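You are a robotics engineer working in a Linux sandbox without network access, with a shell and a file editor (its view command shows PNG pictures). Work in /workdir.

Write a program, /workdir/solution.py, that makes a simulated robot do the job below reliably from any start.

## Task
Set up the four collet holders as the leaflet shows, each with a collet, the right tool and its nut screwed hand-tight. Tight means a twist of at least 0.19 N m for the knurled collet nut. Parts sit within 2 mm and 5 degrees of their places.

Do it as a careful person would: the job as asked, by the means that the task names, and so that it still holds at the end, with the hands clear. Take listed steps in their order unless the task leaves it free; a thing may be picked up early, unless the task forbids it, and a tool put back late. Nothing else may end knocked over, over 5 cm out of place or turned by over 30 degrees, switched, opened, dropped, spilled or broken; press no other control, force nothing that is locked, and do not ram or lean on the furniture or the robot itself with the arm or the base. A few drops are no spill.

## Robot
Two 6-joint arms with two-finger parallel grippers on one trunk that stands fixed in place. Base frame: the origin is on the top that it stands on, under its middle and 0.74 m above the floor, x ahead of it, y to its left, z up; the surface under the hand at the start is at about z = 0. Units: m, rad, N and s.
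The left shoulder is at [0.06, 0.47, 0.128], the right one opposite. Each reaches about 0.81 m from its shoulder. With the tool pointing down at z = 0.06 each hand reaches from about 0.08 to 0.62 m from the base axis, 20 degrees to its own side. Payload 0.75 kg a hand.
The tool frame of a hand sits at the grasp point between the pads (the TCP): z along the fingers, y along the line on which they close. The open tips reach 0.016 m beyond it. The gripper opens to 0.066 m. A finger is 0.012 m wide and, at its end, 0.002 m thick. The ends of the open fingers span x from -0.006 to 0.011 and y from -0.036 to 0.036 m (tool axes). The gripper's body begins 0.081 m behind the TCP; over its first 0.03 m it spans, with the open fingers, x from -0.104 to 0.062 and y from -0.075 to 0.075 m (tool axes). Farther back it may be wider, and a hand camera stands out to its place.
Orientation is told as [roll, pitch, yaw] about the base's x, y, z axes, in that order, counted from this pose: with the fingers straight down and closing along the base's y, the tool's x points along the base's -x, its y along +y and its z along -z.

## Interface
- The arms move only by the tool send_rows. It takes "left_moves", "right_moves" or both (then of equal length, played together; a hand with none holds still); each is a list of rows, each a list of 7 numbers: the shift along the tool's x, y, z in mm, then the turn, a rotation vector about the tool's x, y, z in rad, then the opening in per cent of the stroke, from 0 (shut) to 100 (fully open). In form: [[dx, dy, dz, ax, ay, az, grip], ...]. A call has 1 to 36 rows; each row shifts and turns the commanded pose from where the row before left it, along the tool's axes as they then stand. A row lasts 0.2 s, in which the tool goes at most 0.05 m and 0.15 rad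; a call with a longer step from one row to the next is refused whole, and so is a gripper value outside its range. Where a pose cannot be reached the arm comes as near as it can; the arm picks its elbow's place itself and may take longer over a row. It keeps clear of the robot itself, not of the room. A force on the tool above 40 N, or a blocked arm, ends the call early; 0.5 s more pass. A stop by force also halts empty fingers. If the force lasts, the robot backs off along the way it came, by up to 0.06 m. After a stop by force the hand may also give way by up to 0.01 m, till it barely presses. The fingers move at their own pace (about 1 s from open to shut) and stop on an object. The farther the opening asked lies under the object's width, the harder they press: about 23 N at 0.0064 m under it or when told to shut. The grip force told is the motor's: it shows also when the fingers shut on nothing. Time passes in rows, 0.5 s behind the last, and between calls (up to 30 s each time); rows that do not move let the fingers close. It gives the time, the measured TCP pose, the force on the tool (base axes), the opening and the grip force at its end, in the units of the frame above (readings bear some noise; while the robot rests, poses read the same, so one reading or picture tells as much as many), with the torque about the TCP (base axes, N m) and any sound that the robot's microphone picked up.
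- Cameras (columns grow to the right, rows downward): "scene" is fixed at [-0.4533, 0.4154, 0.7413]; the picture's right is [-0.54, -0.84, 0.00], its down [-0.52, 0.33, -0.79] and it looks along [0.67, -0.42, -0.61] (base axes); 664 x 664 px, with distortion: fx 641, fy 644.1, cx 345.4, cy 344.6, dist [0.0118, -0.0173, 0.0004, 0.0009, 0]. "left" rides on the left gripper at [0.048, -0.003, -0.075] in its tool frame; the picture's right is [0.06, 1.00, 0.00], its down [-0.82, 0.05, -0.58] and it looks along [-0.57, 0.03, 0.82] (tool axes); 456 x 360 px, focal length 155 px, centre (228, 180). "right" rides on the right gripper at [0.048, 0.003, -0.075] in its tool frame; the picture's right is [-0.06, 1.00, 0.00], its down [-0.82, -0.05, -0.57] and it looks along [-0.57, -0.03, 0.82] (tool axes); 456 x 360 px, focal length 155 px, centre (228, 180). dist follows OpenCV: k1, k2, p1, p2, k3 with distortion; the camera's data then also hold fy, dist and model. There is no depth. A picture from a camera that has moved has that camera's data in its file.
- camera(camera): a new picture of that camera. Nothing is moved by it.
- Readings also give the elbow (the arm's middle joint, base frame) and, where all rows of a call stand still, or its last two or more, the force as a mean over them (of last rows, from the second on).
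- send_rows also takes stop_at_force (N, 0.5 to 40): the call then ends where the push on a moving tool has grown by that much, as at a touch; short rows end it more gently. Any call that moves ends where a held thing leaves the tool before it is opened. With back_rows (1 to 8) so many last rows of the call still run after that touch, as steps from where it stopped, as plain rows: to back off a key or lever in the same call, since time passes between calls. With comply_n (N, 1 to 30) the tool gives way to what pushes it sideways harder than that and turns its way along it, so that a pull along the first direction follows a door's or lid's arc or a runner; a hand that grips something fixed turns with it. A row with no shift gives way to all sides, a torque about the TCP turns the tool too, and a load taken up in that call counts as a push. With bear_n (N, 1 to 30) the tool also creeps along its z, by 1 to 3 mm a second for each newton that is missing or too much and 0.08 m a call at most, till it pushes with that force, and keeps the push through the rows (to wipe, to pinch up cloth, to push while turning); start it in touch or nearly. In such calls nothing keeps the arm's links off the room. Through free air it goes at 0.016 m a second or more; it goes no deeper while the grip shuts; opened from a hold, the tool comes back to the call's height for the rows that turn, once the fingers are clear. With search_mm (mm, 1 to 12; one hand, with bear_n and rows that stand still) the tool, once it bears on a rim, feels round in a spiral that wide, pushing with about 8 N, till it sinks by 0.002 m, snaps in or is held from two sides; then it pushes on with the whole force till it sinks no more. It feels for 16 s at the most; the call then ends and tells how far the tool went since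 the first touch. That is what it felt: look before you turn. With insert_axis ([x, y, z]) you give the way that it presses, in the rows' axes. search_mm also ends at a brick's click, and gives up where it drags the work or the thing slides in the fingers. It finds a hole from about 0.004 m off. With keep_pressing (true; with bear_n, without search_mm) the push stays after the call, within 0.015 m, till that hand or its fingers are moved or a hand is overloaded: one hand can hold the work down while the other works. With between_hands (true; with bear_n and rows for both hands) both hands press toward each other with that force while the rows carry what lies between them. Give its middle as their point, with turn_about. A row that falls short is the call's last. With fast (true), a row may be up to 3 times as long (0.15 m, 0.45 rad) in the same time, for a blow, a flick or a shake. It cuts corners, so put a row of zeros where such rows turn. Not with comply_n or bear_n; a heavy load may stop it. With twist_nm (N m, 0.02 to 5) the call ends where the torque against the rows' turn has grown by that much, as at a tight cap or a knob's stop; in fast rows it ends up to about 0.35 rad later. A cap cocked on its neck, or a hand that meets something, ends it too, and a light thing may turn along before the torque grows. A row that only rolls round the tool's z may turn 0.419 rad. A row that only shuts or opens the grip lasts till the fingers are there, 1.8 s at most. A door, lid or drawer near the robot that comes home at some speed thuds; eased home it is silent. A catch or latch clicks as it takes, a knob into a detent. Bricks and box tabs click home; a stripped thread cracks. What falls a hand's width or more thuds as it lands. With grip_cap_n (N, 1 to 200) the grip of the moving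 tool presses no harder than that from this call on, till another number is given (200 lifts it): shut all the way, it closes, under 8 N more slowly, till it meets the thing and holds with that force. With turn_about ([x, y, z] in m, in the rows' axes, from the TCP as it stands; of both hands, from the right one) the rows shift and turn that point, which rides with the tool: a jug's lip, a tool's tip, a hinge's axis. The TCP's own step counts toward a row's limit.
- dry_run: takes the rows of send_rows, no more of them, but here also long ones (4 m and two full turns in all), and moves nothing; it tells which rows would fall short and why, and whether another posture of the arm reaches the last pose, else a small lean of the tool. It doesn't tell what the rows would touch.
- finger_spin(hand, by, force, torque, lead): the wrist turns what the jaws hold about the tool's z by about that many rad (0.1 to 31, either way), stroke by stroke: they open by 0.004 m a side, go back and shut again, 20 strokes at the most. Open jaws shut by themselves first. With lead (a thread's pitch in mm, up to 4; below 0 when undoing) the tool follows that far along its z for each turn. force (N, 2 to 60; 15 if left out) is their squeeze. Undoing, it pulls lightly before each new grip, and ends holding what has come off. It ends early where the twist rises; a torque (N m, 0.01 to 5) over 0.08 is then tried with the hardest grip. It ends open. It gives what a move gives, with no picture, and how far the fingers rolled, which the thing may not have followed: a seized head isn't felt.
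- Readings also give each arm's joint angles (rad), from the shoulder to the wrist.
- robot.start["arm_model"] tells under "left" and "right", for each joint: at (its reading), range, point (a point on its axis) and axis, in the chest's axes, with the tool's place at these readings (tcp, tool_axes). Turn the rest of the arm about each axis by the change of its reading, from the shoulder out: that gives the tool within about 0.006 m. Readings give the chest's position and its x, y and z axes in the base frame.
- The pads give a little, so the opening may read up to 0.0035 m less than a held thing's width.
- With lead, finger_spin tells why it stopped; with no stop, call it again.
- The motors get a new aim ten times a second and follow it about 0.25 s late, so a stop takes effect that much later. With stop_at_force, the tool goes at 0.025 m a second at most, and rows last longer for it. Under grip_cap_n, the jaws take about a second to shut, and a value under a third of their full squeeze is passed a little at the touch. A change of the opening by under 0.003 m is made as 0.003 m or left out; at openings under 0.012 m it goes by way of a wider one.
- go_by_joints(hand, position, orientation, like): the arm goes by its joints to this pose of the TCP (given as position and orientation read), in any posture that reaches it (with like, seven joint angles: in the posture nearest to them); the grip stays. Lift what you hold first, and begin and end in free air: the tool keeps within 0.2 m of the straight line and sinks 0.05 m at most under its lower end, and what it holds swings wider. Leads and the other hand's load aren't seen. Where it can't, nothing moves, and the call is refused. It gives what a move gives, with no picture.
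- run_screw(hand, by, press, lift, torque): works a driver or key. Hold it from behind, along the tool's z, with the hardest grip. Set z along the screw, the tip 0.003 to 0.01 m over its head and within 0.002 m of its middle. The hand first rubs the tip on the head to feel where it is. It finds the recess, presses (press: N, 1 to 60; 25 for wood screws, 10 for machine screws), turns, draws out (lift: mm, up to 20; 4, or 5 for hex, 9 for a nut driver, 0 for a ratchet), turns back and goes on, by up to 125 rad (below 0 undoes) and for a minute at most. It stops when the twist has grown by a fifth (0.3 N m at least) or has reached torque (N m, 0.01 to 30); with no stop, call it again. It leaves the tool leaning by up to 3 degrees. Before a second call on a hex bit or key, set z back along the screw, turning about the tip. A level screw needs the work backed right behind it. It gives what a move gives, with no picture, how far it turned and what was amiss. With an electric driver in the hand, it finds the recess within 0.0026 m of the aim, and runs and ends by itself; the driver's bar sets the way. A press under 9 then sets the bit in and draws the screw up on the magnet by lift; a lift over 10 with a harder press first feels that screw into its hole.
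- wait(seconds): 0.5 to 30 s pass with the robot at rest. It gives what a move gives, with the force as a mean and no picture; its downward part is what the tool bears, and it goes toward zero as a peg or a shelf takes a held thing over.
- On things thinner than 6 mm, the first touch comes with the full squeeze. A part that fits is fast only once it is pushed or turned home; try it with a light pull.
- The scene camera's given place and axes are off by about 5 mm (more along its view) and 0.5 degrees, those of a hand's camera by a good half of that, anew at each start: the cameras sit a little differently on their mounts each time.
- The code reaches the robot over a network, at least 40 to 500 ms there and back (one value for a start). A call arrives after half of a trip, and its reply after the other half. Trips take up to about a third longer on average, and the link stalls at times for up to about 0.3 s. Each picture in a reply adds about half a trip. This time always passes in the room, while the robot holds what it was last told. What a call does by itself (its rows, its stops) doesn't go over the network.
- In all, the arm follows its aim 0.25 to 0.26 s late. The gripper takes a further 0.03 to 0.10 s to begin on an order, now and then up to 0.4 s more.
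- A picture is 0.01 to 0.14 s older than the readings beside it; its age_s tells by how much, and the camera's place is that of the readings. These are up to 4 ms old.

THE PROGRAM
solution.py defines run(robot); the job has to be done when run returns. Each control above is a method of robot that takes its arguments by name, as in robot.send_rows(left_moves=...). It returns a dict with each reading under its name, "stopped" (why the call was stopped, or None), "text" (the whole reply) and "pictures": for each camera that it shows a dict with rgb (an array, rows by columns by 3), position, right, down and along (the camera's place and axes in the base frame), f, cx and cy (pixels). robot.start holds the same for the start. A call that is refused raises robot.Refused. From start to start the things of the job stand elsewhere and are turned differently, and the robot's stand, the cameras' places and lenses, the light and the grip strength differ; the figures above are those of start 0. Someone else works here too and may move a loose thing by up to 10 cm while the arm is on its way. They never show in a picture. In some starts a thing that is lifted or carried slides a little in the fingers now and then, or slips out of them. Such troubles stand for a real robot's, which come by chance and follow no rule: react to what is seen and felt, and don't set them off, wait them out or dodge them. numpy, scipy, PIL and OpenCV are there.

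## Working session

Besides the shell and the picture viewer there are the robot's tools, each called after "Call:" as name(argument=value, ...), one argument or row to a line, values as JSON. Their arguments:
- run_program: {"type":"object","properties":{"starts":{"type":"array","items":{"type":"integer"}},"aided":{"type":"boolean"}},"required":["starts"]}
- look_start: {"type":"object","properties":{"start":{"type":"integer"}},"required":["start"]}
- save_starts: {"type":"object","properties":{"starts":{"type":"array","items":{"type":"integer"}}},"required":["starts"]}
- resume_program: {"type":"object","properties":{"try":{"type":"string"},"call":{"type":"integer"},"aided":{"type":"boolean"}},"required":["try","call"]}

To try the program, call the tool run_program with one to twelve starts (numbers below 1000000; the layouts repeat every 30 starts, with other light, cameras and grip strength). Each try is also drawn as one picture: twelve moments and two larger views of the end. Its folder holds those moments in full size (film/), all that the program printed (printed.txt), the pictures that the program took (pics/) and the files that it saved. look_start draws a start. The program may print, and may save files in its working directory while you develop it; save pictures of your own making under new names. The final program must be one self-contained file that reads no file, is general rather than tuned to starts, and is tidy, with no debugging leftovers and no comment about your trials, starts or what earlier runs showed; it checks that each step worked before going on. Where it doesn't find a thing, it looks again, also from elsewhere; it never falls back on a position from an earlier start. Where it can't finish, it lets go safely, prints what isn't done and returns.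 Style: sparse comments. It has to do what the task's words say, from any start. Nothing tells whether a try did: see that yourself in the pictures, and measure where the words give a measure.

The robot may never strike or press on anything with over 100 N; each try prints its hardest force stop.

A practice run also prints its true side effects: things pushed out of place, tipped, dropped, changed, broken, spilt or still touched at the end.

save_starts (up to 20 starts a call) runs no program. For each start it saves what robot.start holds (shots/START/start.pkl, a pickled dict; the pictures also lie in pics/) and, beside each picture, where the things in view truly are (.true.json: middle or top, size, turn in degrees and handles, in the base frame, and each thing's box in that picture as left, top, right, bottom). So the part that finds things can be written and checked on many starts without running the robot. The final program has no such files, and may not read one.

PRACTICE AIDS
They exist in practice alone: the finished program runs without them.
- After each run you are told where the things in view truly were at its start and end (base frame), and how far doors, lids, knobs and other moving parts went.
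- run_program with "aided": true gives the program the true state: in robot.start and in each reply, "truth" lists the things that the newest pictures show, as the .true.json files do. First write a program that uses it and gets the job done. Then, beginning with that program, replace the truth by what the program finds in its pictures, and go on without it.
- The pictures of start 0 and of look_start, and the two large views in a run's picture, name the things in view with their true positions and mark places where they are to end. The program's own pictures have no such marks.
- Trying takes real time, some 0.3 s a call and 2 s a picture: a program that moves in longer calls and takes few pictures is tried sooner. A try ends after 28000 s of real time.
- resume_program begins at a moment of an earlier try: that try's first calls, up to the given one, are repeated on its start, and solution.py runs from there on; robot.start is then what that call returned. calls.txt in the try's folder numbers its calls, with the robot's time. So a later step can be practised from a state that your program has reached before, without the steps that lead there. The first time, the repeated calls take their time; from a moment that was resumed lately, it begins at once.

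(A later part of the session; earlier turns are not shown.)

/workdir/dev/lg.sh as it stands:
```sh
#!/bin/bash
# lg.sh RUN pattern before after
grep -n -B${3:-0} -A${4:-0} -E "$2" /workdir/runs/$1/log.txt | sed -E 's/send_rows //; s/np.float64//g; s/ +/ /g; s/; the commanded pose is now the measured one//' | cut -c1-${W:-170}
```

Call:
run_program(
  starts=[24,6,5,46,1,4,7,9,21,23,26,54],
  aided=true,
)

```text
start 24: the program ran to its end; ended at 987 s after 837 calls; force stops 0; side effects: none; picture: runs/020_start24/film.png
truly, at the start (base frame, m): collet middle [0.104, 0.324, 0.017], turned 113.0 degrees; spot drill middle [0.291, -0.285, 0.043], turned -84.0 degrees; collet middle [0.271, 0.182, 0.027], turned -73.0 degrees; twist drill middle [0.244, -0.344, 0.05], turned -44.0 degrees; collet middle [0.431, 0.212, 0.017], turned -154.0 degrees; countersink middle [0.297, -0.339, 0.044], turned -4.0 degrees; collet middle [0.387, 0.184, 0.011], turned 57.0 degrees; reamer middle [0.238, -0.291, 0.048], turned 36.0 degrees; knurled collet nut middle [0.196, 0.075, 0.012], turned -156.0 degrees; knurled collet nut middle [0.121, 0.053, 0.012], turned -55.0 degrees; knurled collet nut middle [0.097, -0.06, 0.012], turned 121.0 degrees; knurled collet nut middle [0.134, -0.183, 0.012], turned 44.0 degrees; collet block middle [0.298, 0.209, 0.01], turned -90.0 degrees; leaflet middle [0.546, -0.083, 0.133], turned -89.0 degrees; tool block middle [0.268, -0.315, 0.016], turned -84.0 degrees
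truly, at the end (base frame, m): collet middle [0.284, -0.01, 0.072], turned 177.0 degrees; spot drill middle [0.285, 0.07, 0.083], turned -84.0 degrees; collet middle [0.285, -0.17, 0.072], turned -33.0 degrees; twist drill middle [0.284, -0.01, 0.09], turned -59.0 degrees; collet middle [0.285, -0.09, 0.072], turned -168.0 degrees; countersink middle [0.285, -0.09, 0.084], turned -19.0 degrees; collet middle [0.285, 0.07, 0.072], turned -150.0 degrees; reamer middle [0.285, -0.17, 0.088], turned 5.0 degrees; knurled collet nut middle [0.285, 0.07, 0.08], turned -1.0 degrees; knurled collet nut middle [0.285, -0.01, 0.08], turned -130.0 degrees; knurled collet nut middle [0.285, -0.09, 0.08], turned 7.0 degrees; knurled collet nut middle [0.285, -0.17, 0.08], turned 120.0 degrees; tool block middle [0.267, -0.315, 0.016], turned -84.0 degrees; collet block middle [0.297, 0.21, 0.01], turned -90.0 degrees
All four holders are set up.

start 6: the program ran to its end; ended at 1723 s after 980 calls; force stops 0; side effects: none; picture: runs/020_start6/film.png
truly, at the start (base frame, m): collet middle [0.108, 0.279, 0.027], turned -88.0 degrees; spot drill middle [0.251, -0.264, 0.043], turned -100.0 degrees; collet middle [-0.056, 0.165, 0.017], turned 88.0 degrees; twist drill middle [0.188, -0.307, 0.05], turned -60.0 degrees; collet middle [0.337, 0.194, 0.017], turned 72.0 degrees; countersink middle [0.241, -0.317, 0.044], turned -20.0 degrees; collet middle [0.164, 0.227, 0.027], turned -37.0 degrees; reamer middle [0.198, -0.254, 0.048], turned 20.0 degrees; knurled collet nut middle [-0.02, 0.092, 0.012], turned 97.0 degrees; knurled collet nut middle [0.105, 0.026, 0.012], turned -64.0 degrees; knurled collet nut middle [0.02, -0.112, 0.012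], turned 117.0 degrees; knurled collet nut middle [0.052, -0.2, 0.012], turned -151.0 degrees; leaflet middle [0.462, -0.1, 0.133], turned -102.0 degrees; collet block middle [0.136, 0.253, 0.01], turned -88.0 degrees; tool block middle [0.22, -0.285, 0.016], turned -100.0 degrees
truly, at the end (base frame, m): collet middle [0.185, -0.12, 0.072], turned 161.0 degrees; twist drill middle [0.185, 0.039, 0.09], turned -90.0 degrees; countersink middle [0.185, -0.039, 0.084], turned -35.0 degrees; reamer middle [0.185, -0.12, 0.088], turned -23.0 degrees; knurled collet nut middle [0.105, 0.026, 0.012], turned -64.0 degrees; knurled collet nut middle [0.185, 0.04, 0.08], turned 12.0 degrees; knurled collet nut middle [0.185, -0.04, 0.08], turned 160.0 degrees; tool block middle [0.219, -0.286, 0.016], turned -100.0 degrees; collet block middle [0.136, 0.253, 0.01], turned -88.0 degrees
T2: the nut is not where it was
T4: no nut was found
T4: no nut was found
T4: no nut was found
T4: no nut could be put in
Not done: T4 lacks its nut.

start 5: the program ran to its end; ended at 834 s after 726 calls; force stops 0; side effects: none; picture: runs/020_start5/film.png
truly, at the start (base frame, m): collet middle [0.223, 0.307, 0.027], turned -90.0 degrees; spot drill middle [0.286, -0.261, 0.043], turned -82.0 degrees; collet middle [0.245, 0.203, 0.017], turned -132.0 degrees; twist drill middle [0.24, -0.322, 0.05], turned -42.0 degrees; collet middle [0.359, 0.357, 0.017], turned -98.0 degrees; countersink middle [0.294, -0.314, 0.044], turned -2.0 degrees; collet middle [0.277, 0.253, 0.027], turned -39.0 degrees; reamer middle [0.233, -0.268, 0.048], turned 38.0 degrees; knurled collet nut middle [0.146, 0.178, 0.012], turned 68.0 degrees; knurled collet nut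 middle [0.167, 0.027, 0.012], turned 168.0 degrees; knurled collet nut middle [0.212, -0.078, 0.012], turned 178.0 degrees; knurled collet nut middle [0.087, -0.063, 0.012], turned 127.0 degrees; collet block middle [0.25, 0.28, 0.01], turned -90.0 degrees; leaflet middle [0.516, 0.123, 0.133], turned -83.0 degrees; tool block middle [0.263, -0.291, 0.016], turned -82.0 degrees
truly, at the end (base frame, m): collet middle [0.286, 0.04, 0.072], turned -60.0 degrees; spot drill middle [0.285, 0.12, 0.083], turned -23.0 degrees; collet middle [0.285, -0.12, 0.072], turned -103.0 degrees; twist drill middle [0.286, 0.04, 0.09], turned -71.0 degrees; collet middle [0.285, 0.12, 0.072], turned -2.0 degrees; countersink middle [0.285, -0.04, 0.084], turned -18.0 degrees; collet middle [0.285, -0.04, 0.072], turned -5.0 degrees; reamer middle [0.285, -0.12, 0.088], turned 4.0 degrees; knurled collet nut middle [0.285, 0.12, 0.08], turned 123.0 degrees; knurled collet nut middle [0.285, 0.04, 0.08], turned -173.0 degrees; knurled collet nut middle [0.285, -0.12, 0.08], turned -172.0 degrees; knurled collet nut middle [0.285, -0.04, 0.08], turned 77.0 degrees; tool block middle [0.263, -0.291, 0.016], turned -82.0 degrees; collet block middle [0.25, 0.28, 0.01], turned -90.0 degrees; leaflet middle [0.516, 0.123, 0.133], turned -83.0 degrees
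All four holders are set up.

start 46: the program ran to its end; ended at 911 s after 829 calls; force stops 0; side effects: none; picture: runs/020_start46/film.png
truly, at the start (base frame, m): collet middle [0.153, 0.343, 0.027], turned -103.0 degrees; spot drill middle [0.417, -0.237, 0.043], turned -120.0 degrees; collet middle [0.248, 0.159, 0.017], turned 118.0 degrees; twist drill middle [0.343, -0.257, 0.05], turned -80.0 degrees; collet middle [0.312, 0.358, 0.017], turned 32.0 degrees; countersink middle [0.39, -0.284, 0.044], turned -40.0 degrees; collet middle [0.194, 0.279, 0.027], turned -52.0 degrees; reamer middle [0.37, -0.21, 0.048], turned 0.0 degrees; knurled collet nut middle [0.253, 0.091, 0.012], turned 79.0 degrees; knurled collet nut middle [0.187, 0.126, 0.012], turned 93.0 degrees; knurled collet nut middle [0.162, 0.044, 0.012], turned 150.0 degrees; knurled collet nut middle [0.19, -0.066, 0.012], turned 2.0 degrees; tool block middle [0.38, -0.247, 0.016], turned -120.0 degrees; collet block middle [0.174, 0.311, 0.01], turned -103.0 degrees
truly, at the end (base frame, m): collet middle [0.335, 0.09, 0.072], turned -60.0 degrees; spot drill middle [0.335, 0.171, 0.083], turned -165.0 degrees; collet middle [0.336, -0.07, 0.072], turned 150.0 degrees; twist drill middle [0.335, 0.09, 0.09], turned -71.0 degrees; collet middle [0.335, 0.17, 0.072], turned 30.0 degrees; countersink middle [0.335, 0.01, 0.084], turned -39.0 degrees; collet middle [0.335, 0.01, 0.072], turned 0.0 degrees; reamer middle [0.336, -0.07, 0.088], turned -31.0 degrees; knurled collet nut middle [0.335, 0.09, 0.08], turned -117.0 degrees; knurled collet nut middle [0.335, 0.17, 0.08], turned 174.0 degrees; knurled collet nut middle [0.335, 0.01, 0.08], turned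 -155.0 degrees; knurled collet nut middle [0.335, -0.07, 0.08], turned -48.0 degrees; collet block middle [0.174, 0.311, 0.01], turned -103.0 degrees; tool block middle [0.38, -0.247, 0.016], turned -120.0 degrees
T1: the collet is not where it was
All four holders are set up.

start 1: the program ran to its end; ended at 1086 s after 916 calls; force stops 0; side effects: none; picture: runs/020_start1/film.png
truly, at the start (base frame, m): collet middle [0.139, 0.319, 0.027], turned -62.0 degrees; spot drill middle [0.192, -0.245, 0.043], turned -99.0 degrees; collet middle [0.279, 0.241, 0.017], turned -35.0 degrees; twist drill middle [0.13, -0.289, 0.05], turned -59.0 degrees; collet middle [0.186, 0.193, 0.017], turned 121.0 degrees; countersink middle [0.184, -0.298, 0.044], turned -19.0 degrees; collet middle [0.264, 0.173, 0.017], turned -84.0 degrees; reamer middle [0.139, -0.236, 0.048], turned 21.0 degrees; knurled collet nut middle [0.152, 0.085, 0.012], turned 177.0 degrees; knurled collet nut middle [0.056, 0.099, 0.012], turned -91.0 degrees; knurled collet nut middle [0.155, -0.039, 0.012], turned -17.0 degrees; knurled collet nut middle [-0.028, -0.103, 0.012], turned -78.0 degrees; collet block middle [0.176, 0.308, 0.01], turned -62.0 degrees; tool block middle [0.161, -0.267, 0.016], turned -99.0 degrees; leaflet middle [0.492, -0.101, 0.133], turned -100.0 degrees
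truly, at the end (base frame, m): spot drill middle [0.235, 0.12, 0.083], turned -174.0 degrees; collet middle [0.235, -0.04, 0.072], turned -2.0 degrees; twist drill middle [0.235, 0.039, 0.09], turned -106.0 degrees; countersink middle [0.235, -0.04, 0.084], turned -36.0 degrees; collet middle [0.235, -0.119, 0.072], turned -29.0 degrees; reamer middle [0.235, -0.119, 0.088], turned -39.0 degrees; knurled collet nut middle [0.235, -0.04, 0.08], turned -42.0 degrees; knurled collet nut middle [0.235, 0.12, 0.08], turned -43.0 degrees; knurled collet nut middle [0.235, -0.12, 0.08], turned 142.0 degrees; knurled collet nut middle [0.235, 0.04, 0.08], turned 178.0 degrees; collet block middle [0.176, 0.308, 0.01], turned -62.0 degrees; tool block middle [0.161, -0.268, 0.016], turned -99.0 degrees
T3: the collet is not where it was
All four holders are set up.

start 4: the program ran to its end; ended at 1040 s after 887 calls; force stops 0; side effects: none; picture: runs/020_start4/film.png
truly, at the start (base frame, m): collet middle [0.266, 0.348, 0.017], turned -157.0 degrees; spot drill middle [0.153, -0.188, 0.043], turned -64.0 degrees; collet middle [0.139, 0.203, 0.017], turned -150.0 degrees; twist drill middle [0.128, -0.26, 0.05], turned -24.0 degrees; collet middle [0.341, 0.377, 0.017], turned -46.0 degrees; countersink middle [0.176, -0.236, 0.044], turned 16.0 degrees; collet middle [0.431, 0.294, 0.017], turned 92.0 degrees; reamer middle [0.104, -0.212, 0.048], turned 56.0 degrees; knurled collet nut middle [0.137, 0.129, 0.012], turned -173.0 degrees; knurled collet nut middle [0.204, 0.108, 0.012], turned -169.0 degrees; knurled collet nut middle [0.113, 0.047, 0.012], turned 1.0 degrees; knurled collet nut middle [0.072, -0.076, 0.012], turned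 94.0 degrees; leaflet middle [0.51, 0.029, 0.133], turned -100.0 degrees; collet block middle [0.205, 0.335, 0.01], turned -85.0 degrees; tool block middle [0.14, -0.224, 0.016], turned -64.0 degrees
truly, at the end (base frame, m): spot drill middle [0.286, 0.17, 0.083], turned 15.0 degrees; collet middle [0.285, -0.07, 0.072], turned -120.0 degrees; twist drill middle [0.285, 0.09, 0.09], turned -71.0 degrees; countersink middle [0.285, 0.01, 0.084], turned -27.0 degrees; collet middle [0.285, 0.01, 0.072], turned 19.0 degrees; reamer middle [0.285, -0.07, 0.088], turned -3.0 degrees; knurled collet nut middle [0.285, 0.17, 0.08], turned -130.0 degrees; knurled collet nut middle [0.285, -0.07, 0.08], turned -162.0 degrees; knurled collet nut middle [0.285, 0.09, 0.08], turned 82.0 degrees; knurled collet nut middle [0.285, 0.01, 0.08], turned 153.0 degrees; collet block middle [0.205, 0.335, 0.01], turned -85.0 degrees; tool block middle [0.14, -0.224, 0.016], turned -64.0 degrees
T2: stopped in row 5 (right hand): the held thing left the tool; the commanded pose is now the measured one
All four holders are set up.

start 7: the program ran to its end; ended at 1002 s after 757 calls; force stops 0; side effects: none; picture: runs/020_start7/film.png
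truly, at the start (base frame, m): collet middle [0.36, 0.274, 0.017], turned 29.0 degrees; spot drill middle [0.419, -0.292, 0.043], turned -75.0 degrees; collet middle [0.172, 0.172, 0.027], turned -80.0 degrees; twist drill middle [0.381, -0.358, 0.05], turned -35.0 degrees; collet middle [0.423, 0.172, 0.017], turned 161.0 degrees; countersink middle [0.433, -0.344, 0.044], turned 5.0 degrees; collet middle [0.447, 0.091, 0.017], turned -67.0 degrees; reamer middle [0.367, -0.306, 0.048], turned 45.0 degrees; knurled collet nut middle [0.196, 0.081, 0.012], turned 160.0 degrees; knurled collet nut middle [0.199, 0.007, 0.012], turned 123.0 degrees; knurled collet nut middle [0.2, -0.074, 0.012], turned -46.0 degrees; knurled collet nut middle [0.236, -0.214, 0.012], turned 133.0 degrees; tool block middle [0.4, -0.325, 0.016], turned -75.0 degrees; collet block middle [0.202, 0.196, 0.01], turned -97.0 degrees; leaflet middle [0.607, 0.039, 0.133], turned -96.0 degrees
truly, at the end (base frame, m): collet middle [0.335, 0.07, 0.072], turned 43.0 degrees; spot drill middle [0.335, 0.07, 0.083], turned -59.0 degrees; collet middle [0.335, -0.01, 0.072], turned -23.0 degrees; twist drill middle [0.335, -0.01, 0.09], turned -37.0 degrees; countersink middle [0.335, -0.09, 0.084], turned 4.0 degrees; collet middle [0.335, -0.09, 0.072], turned -36.0 degrees; reamer middle [0.335, -0.171, 0.088], turned 3.0 degrees; knurled collet nut middle [0.335, 0.07, 0.08], turned -150.0 degrees; knurled collet nut middle [0.335, -0.01, 0.08], turned 56.0 degrees; knurled collet nut middle [0.335, -0.09, 0.08], turned -164.0 degrees; knurled collet nut middle [0.335, -0.17, 0.08], turned 43.0 degrees; tool block middle [0.4, -0.325, 0.016], turned -75.0 degrees; collet block middle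 [0.202, 0.196, 0.01], turned -97.0 degrees
All four holders are set up.

start 9: the program ran to its end; ended at 935 s after 817 calls; force stops 0; side effects: none; picture: runs/020_start9/film.png
truly, at the start (base frame, m): collet middle [0.148, 0.336, 0.017], turned -48.0 degrees; spot drill middle [0.283, -0.303, 0.043], turned -117.0 degrees; collet middle [0.184, 0.248, 0.017], turned 128.0 degrees; twist drill middle [0.21, -0.326, 0.05], turned -77.0 degrees; collet middle [0.202, 0.426, 0.017], turned -131.0 degrees; countersink middle [0.258, -0.351, 0.044], turned -37.0 degrees; collet middle [0.403, 0.13, 0.017], turned -81.0 degrees; reamer middle [0.235, -0.278, 0.048], turned 3.0 degrees; knurled collet nut middle [0.229, 0.158, 0.012], turned -123.0 degrees; knurled collet nut middle [0.169, 0.069, 0.012], turned 124.0 degrees; knurled collet nut middle [0.19, -0.007, 0.012], turned 158.0 degrees; knurled collet nut middle [0.234, -0.166, 0.012], turned -98.0 degrees; collet block middle [0.3, 0.28, 0.01], turned -90.0 degrees; leaflet middle [0.584, -0.011, 0.133], turned -79.0 degrees; tool block middle [0.246, -0.315, 0.016], turned -117.0 degrees
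truly, at the end (base frame, m): collet middle [0.335, 0.04, 0.072], turned 2.0 degrees; spot drill middle [0.335, 0.12, 0.083], turned -149.0 degrees; collet middle [0.335, -0.12, 0.072], turned 155.0 degrees; twist drill middle [0.335, 0.04, 0.09], turned -107.0 degrees; collet middle [0.335, 0.12, 0.072], turned -128.0 degrees; countersink middle [0.335, -0.04, 0.084], turned -37.0 degrees; collet middle [0.335, -0.04, 0.072], turned -90.0 degrees; reamer middle [0.334, -0.12, 0.088], turned -25.0 degrees; knurled collet nut middle [0.335, 0.12, 0.08], turned -44.0 degrees; knurled collet nut middle [0.335, 0.04, 0.08], turned -171.0 degrees; knurled collet nut middle [0.335, -0.04, 0.08], turned 121.0 degrees; knurled collet nut middle [0.335, -0.12, 0.08], turned 179.0 degrees; tool block middle [0.247, -0.315, 0.016], turned -118.0 degrees; collet block middle [0.3, 0.28, 0.01], turned -90.0 degrees
All four holders are set up.

start 21: the program ran to its end; ended at 1122 s after 816 calls; force stops 0; side effects: none; picture: runs/020_start21/film.png
truly, at the start (base frame, m): collet middle [0.182, 0.104, 0.017], turned 80.0 degrees; spot drill middle [0.246, -0.311, 0.043], turned -82.0 degrees; collet middle [0.232, 0.118, 0.017], turned -139.0 degrees; twist drill middle [0.2, -0.371, 0.05], turned -42.0 degrees; collet middle [0.443, 0.121, 0.017], turned -2.0 degrees; countersink middle [0.253, -0.364, 0.044], turned -2.0 degrees; collet middle [0.352, 0.113, 0.027], turned -27.0 degrees; reamer middle [0.193, -0.318, 0.048], turned 38.0 degrees; knurled collet nut middle [0.216, 0.024, 0.012], turned -170.0 degrees; knurled collet nut middle [0.211, -0.046, 0.012], turned -177.0 degrees; knurled collet nut middle [0.188, -0.12, 0.012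], turned -21.0 degrees; knurled collet nut middle [0.242, -0.237, 0.012], turned -47.0 degrees; collet block middle [0.319, 0.134, 0.01], turned -78.0 degrees; tool block middle [0.223, -0.341, 0.016], turned -82.0 degrees; leaflet middle [0.602, -0.227, 0.133], turned -96.0 degrees
truly, at the end (base frame, m): collet middle [0.335, -0.22, 0.072], turned 27.0 degrees; spot drill middle [0.335, 0.02, 0.083], turned -112.0 degrees; collet middle [0.335, -0.06, 0.072], turned 150.0 degrees; twist drill middle [0.335, -0.06, 0.09], turned -63.0 degrees; collet middle [0.335, 0.02, 0.072], turned 28.0 degrees; countersink middle [0.335, -0.14, 0.084], turned -19.0 degrees; collet middle [0.335, -0.14, 0.072], turned -43.0 degrees; reamer middle [0.335, -0.22, 0.088], turned 6.0 degrees; knurled collet nut middle [0.335, 0.02, 0.08], turned -118.0 degrees; knurled collet nut middle [0.335, -0.06, 0.08], turned 128.0 degrees; knurled collet nut middle [0.335, -0.14, 0.08], turned -60.0 degrees; knurled collet nut middle [0.335, -0.22, 0.08], turned -129.0 degrees; tool block middle [0.223, -0.341, 0.016], turned -82.0 degrees; leaflet middle [0.602, -0.227, 0.133], turned -96.0 degrees; collet block middle [0.319, 0.134, 0.01], turned -78.0 degrees
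T1: stopped in row 5 (left hand): the held thing left the tool; the commanded pose is now the measured one
All four holders are set up.

start 23: the program ran to its end; ended at 1007 s after 851 calls; force stops 0; side effects: none; picture: runs/020_start23/film.png
truly, at the start (base frame, m): collet middle [0.218, 0.318, 0.017], turned 33.0 degrees; spot drill middle [0.214, -0.153, 0.043], turned -89.0 degrees; collet middle [0.203, 0.229, 0.017], turned -178.0 degrees; twist drill middle [0.161, -0.208, 0.05], turned -49.0 degrees; collet middle [0.392, 0.351, 0.027], turned -20.0 degrees; countersink middle [0.215, -0.207, 0.044], turned -9.0 degrees; collet middle [0.423, 0.307, 0.027], turned -3.0 degrees; reamer middle [0.16, -0.154, 0.048], turned 31.0 degrees; knurled collet nut middle [0.188, 0.177, 0.012], turned 95.0 degrees; knurled collet nut middle [0.243, 0.053, 0.012], turned 24.0 degrees; knurled collet nut middle [0.26, -0.084, 0.012], turned -106.0 degrees; knurled collet nut middle [0.131, -0.077, 0.012], turned -106.0 degrees; tool block middle [0.187, -0.18, 0.016], turned -89.0 degrees; collet block middle [0.386, 0.313, 0.01], turned -54.0 degrees; leaflet middle [0.619, 0.139, 0.133], turned -88.0 degrees
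truly, at the end (base frame, m): collet middle [0.335, 0.09, 0.072], turned 60.0 degrees; spot drill middle [0.335, 0.17, 0.083], turned -27.0 degrees; collet middle [0.335, -0.07, 0.072], turned -134.0 degrees; twist drill middle [0.335, 0.09, 0.09], turned -95.0 degrees; countersink middle [0.335, 0.01, 0.084], turned -35.0 degrees; collet middle [0.335, 0.01, 0.072], turned 11.0 degrees; reamer middle [0.335, -0.07, 0.088], turned -28.0 degrees; knurled collet nut middle [0.335, 0.17, 0.08], turned 144.0 degrees; knurled collet nut middle [0.335, 0.09, 0.08], turned -165.0 degrees; knurled collet nut middle [0.26, -0.084, 0.012], turned -106.0 degrees; knurled collet nut middle [0.335, 0.01, 0.08], turned -55.0 degrees; collet block middle [0.385, 0.313, 0.01], turned -54.0 degrees; tool block middle [0.187, -0.18, 0.016], turned -88.0 degrees
T4: no nut could be put in
Not done: T4 lacks its nut.

start 26: the program ran to its end; ended at 845 s after 773 calls; force stops 0; side effects: none; picture: runs/020_start26/film.png
truly, at the start (base frame, m): collet middle [0.335, 0.272, 0.027], turned -98.0 degrees; spot drill middle [0.254, -0.298, 0.043], turned -79.0 degrees; collet middle [0.327, 0.219, 0.027], turned -81.0 degrees; twist drill middle [0.211, -0.361, 0.05], turned -39.0 degrees; collet middle [0.218, 0.184, 0.017], turned 85.0 degrees; countersink middle [0.264, -0.351, 0.044], turned 1.0 degrees; collet middle [0.381, 0.211, 0.027], turned -47.0 degrees; reamer middle [0.201, -0.308, 0.048], turned 41.0 degrees; knurled collet nut middle [0.098, 0.107, 0.012], turned -31.0 degrees; knurled collet nut middle [0.208, 0.107, 0.012], turned -122.0 degrees; knurled collet nut middle [0.131, -0.106, 0.012], turned -27.0 degrees; knurled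 collet nut middle [0.197, -0.159, 0.012], turned -1.0 degrees; collet block middle [0.358, 0.241, 0.01], turned -98.0 degrees; leaflet middle [0.449, -0.164, 0.133], turned -87.0 degrees; tool block middle [0.232, -0.33, 0.016], turned -79.0 degrees
truly, at the end (base frame, m): collet middle [0.285, 0.07, 0.072], turned -88.0 degrees; spot drill middle [0.285, 0.07, 0.083], turned -82.0 degrees; collet middle [0.285, -0.01, 0.072], turned -54.0 degrees; twist drill middle [0.285, -0.01, 0.09], turned -56.0 degrees; collet middle [0.285, -0.17, 0.072], turned 34.0 degrees; countersink middle [0.285, -0.09, 0.084], turned -16.0 degrees; collet middle [0.285, -0.09, 0.072], turned -25.0 degrees; reamer middle [0.285, -0.17, 0.088], turned -4.0 degrees; knurled collet nut middle [0.285, 0.07, 0.08], turned 35.0 degrees; knurled collet nut middle [0.285, -0.01, 0.08], turned -115.0 degrees; knurled collet nut middle [0.285, -0.09, 0.08], turned 117.0 degrees; knurled collet nut middle [0.285, -0.17, 0.08], turned -157.0 degrees; tool block middle [0.232, -0.33, 0.016], turned -79.0 degrees; collet block middle [0.358, 0.242, 0.01], turned -99.0 degrees; leaflet middle [0.449, -0.164, 0.133], turned -87.0 degrees
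All four holders are set up.

start 54: the program ran to its end; ended at 1171 s after 965 calls; force stops 0; side effects: none; picture: runs/020_start54/film.png
truly, at the start (base frame, m): collet middle [0.104, 0.324, 0.017], turned 113.0 degrees; spot drill middle [0.291, -0.285, 0.043], turned -84.0 degrees; collet middle [0.271, 0.182, 0.027], turned -73.0 degrees; twist drill middle [0.244, -0.344, 0.05], turned -44.0 degrees; collet middle [0.431, 0.212, 0.017], turned -154.0 degrees; countersink middle [0.297, -0.339, 0.044], turned -4.0 degrees; collet middle [0.387, 0.184, 0.011], turned 57.0 degrees; reamer middle [0.238, -0.291, 0.048], turned 36.0 degrees; knurled collet nut middle [0.196, 0.075, 0.012], turned -156.0 degrees; knurled collet nut middle [0.121, 0.053, 0.012], turned -55.0 degrees; knurled collet nut middle [0.097, -0.06, 0.012], turned 121.0 degrees; knurled collet nut middle [0.134, -0.183, 0.012], turned 44.0 degrees; collet block middle [0.298, 0.209, 0.01], turned -90.0 degrees; leaflet middle [0.546, -0.083, 0.133], turned -89.0 degrees; tool block middle [0.268, -0.315, 0.016], turned -84.0 degrees
truly, at the end (base frame, m): collet middle [0.285, -0.01, 0.072], turned 172.0 degrees; spot drill middle [0.285, 0.07, 0.083], turned -84.0 degrees; collet middle [0.285, -0.17, 0.072], turned -39.0 degrees; twist drill middle [0.285, -0.01, 0.09], turned -60.0 degrees; collet middle [0.285, -0.09, 0.072], turned -167.0 degrees; countersink middle [0.285, -0.09, 0.084], turned -18.0 degrees; collet middle [0.285, 0.07, 0.072], turned -151.0 degrees; reamer middle [0.285, -0.17, 0.088], turned 6.0 degrees; knurled collet nut middle [0.285, 0.07, 0.08], turned -65.0 degrees; knurled collet nut middle [0.285, -0.01, 0.08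], turned -140.0 degrees; knurled collet nut middle [0.285, -0.09, 0.08], turned 19.0 degrees; knurled collet nut middle [0.285, -0.17, 0.08], turned -8.0 degrees; tool block middle [0.267, -0.315, 0.016], turned -84.0 degrees; collet block middle [0.297, 0.21, 0.01], turned -90.0 degrees
T1: no collet was found
T3: stopped in row 4 (right hand): the held thing left the tool; the commanded pose is now the measured one
All four holders are set up.
```

```bash
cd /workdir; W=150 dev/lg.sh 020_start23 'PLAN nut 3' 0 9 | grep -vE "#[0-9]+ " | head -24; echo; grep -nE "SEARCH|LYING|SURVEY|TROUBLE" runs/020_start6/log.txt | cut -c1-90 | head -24
```

```text
1052:PLAN nut 3 right posture 0 stop None lean -10 at [249.89 -84.79 0.28] take [130.97 0. 10. ] put [-41.07 0. 10. ] gaps 20 27
1055- fit frame pic 730 score 0.93 seen 68 x [3.42 1.99 0.95] sd [0.23 0.19 0.87]
1056-TRUTH located 1 knurled collet nut centre-mine [-1.21 -0.69 -1.23] tilt 0 mine 0 at [0.26, -0.084, 0.012]
1059- fit frame pic 733 score 0.84 seen 66 x [ 0.17 -0.72 -1.39] sd [0.24 0.14 0.57]
1060- fit frame pic 733 score 0.55 seen 67 x [ 0.35 -0.66 -1.07] sd [0.28 0.16 0.59]
1061-TRUTH near knurled collet nut centre-mine [-1.56 -0.02 -0.16] tilt 0 mine 180 at [0.26, -0.084, 0.012]
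1062:PLAN nut 3 right posture 2 stop 1 lean -136 at [253.66 -83.46 0.16] take [-94.09 0. -44. ] put [-88.96 0. 36. ] gaps 28 28
1065- fit frame pic 742 score 0.33 seen 67 x [-1.61 -1.35 -0.46] sd [0.44 0.33 0.58]
1066- fit frame pic 742 score 0.62 seen 67 x [-1.51 -1.44 -0.69] sd [0.42 0.29 0.5 ]
1067-TRUTH located 1 knurled collet nut centre-mine [-0.05 1.42 0.52] tilt 0 mine 0 at [0.26, -0.084, 0.012]
1068- fit frame pic 742 score 0.12 seen 64 x [-2.37 0.47 -0.44] sd [0.58 0.96 0.78]
1069- fit frame pic 742 score 0.16 seen 34 x [ 4.66 -9.54 0.92] sd [0.78 1.2 0.9 ]
1070:PLAN nut 3 right posture 0 stop None lean -10 at [252.15 -84.9 -0.52] take [131.24 0. 10. ] put [-41.07 0. 10. ] gaps 17 27
1073- fit frame pic 752 score 0.91 seen 66 x [0.99 1.47 0.56] sd [0.29 0.17 0.91]
1074-TRUTH located 1 knurled collet nut centre-mine [-1.03 -0.05 -0.04] tilt 0 mine 0 at [0.26, -0.084, 0.012]
1076- fit frame pic 754 score 0.89 seen 66 x [ 0.65 -0.5 -0.24] sd [0.23 0.13 0.56]
1077- fit frame pic 754 score 0.55 seen 66 x [ 0.76 -0.49 -0.02] sd [0.29 0.17 0.6 ]
1078-TRUTH near knurled collet nut centre-mine [-1.79 0.44 -0.01] tilt 0 mine 180 at [0.26, -0.084, 0.012]
1079:PLAN nut 3 right posture 2 stop 1 lean -136 at [253.9 -83.93 0.01] take [-94.04 0. -44. ] put [-88.96 0. 36. ] gaps 27 28
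1082- fit frame pic 763 score 0.35 seen 67 x [-1.31 -0.66 -0.48] sd [0.42 0.34 0.55]
1083- fit frame pic 763 score 0.67 seen 67 x [-1.23 -0.76 -0.69] sd [0.4 0.3 0.48]
1084-TRUTH located 1 knurled collet nut centre-mine [-0.56 1.2 0.67] tilt 0 mine 0 at [0.26, -0.084, 0.012]
1085- fit frame pic 763 score 0.15 seen 64 x [-2.33 1.73 -0.36] sd [0.51 0.92 0.72]
1086- fit frame pic 763 score 0.19 seen 34 x [ 4.97 -9.79 1.06] sd [0.74 1.25 0.89]

146:SURVEY missing [0, 0, 0, 0, 0, 0]
785:TROUBLE nut 1 the nut is not where it was
924:SEARCH nut 0.56 [ 64. 588.   0.]
927:LYING nut score 0.31 [ 13. 606.   0.] -156.59998272855776
928:SEARCH nut 0.55 [103.  27.   0.]
932:LYING nut score 0.47 [101.  29.   0.] -122.22251502070834
933:SEARCH nut 0.48 [  70. -588.    0.]
936:LYING nut score 0.26 [  15. -607.    0.] -90.70983628851309
937:SEARCH nut 0.46 [-122.  213.    0.]
941:LYING nut score 0.27 [-79. 166.   0.] 45.83662361046586
942:SEARCH nut 0.54 [-110.  237.    0.]
944:LYING nut score 0.29 [-159.  235.    0.] 0.0
945:SURVEY missing [0, 0, 0, 0, 0, 1]
1191:TROUBLE nut 3 no nut was found
1329:SEARCH nut 0.54 [ 64. 588.   0.]
1332:LYING nut score 0.30 [ 11. 606.   0.] 68.7549354156988
1333:SEARCH nut 0.53 [103.  30.   0.]
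1338:LYING nut score 0.49 [100.  28.   0.] -119.35772604505424
1339:SEARCH nut 0.49 [  70. -588.    0.]
1342:LYING nut score 0.28 [  15. -607.    0.] -90.70983628851309
1343:SEARCH nut 0.47 [-125.  216.    0.]
1347:LYING nut score 0.28 [-86. 171.   0.] -7.630955994543707
1348:SEARCH nut 0.55 [-110.  240.    0.]
1350:LYING nut score 0.28 [-72. 191.   0.] -130.81688194767074
```

```bash
cd /workdir && wc -l dev/p*.py
```

```text
  411 dev/p1.py
  278 dev/p2.py
  314 dev/p3.py
  228 dev/p4.py
  206 dev/p5.py
  124 dev/p6.py
  298 dev/p7.py
   25 dev/plot.py
 1884 total
```

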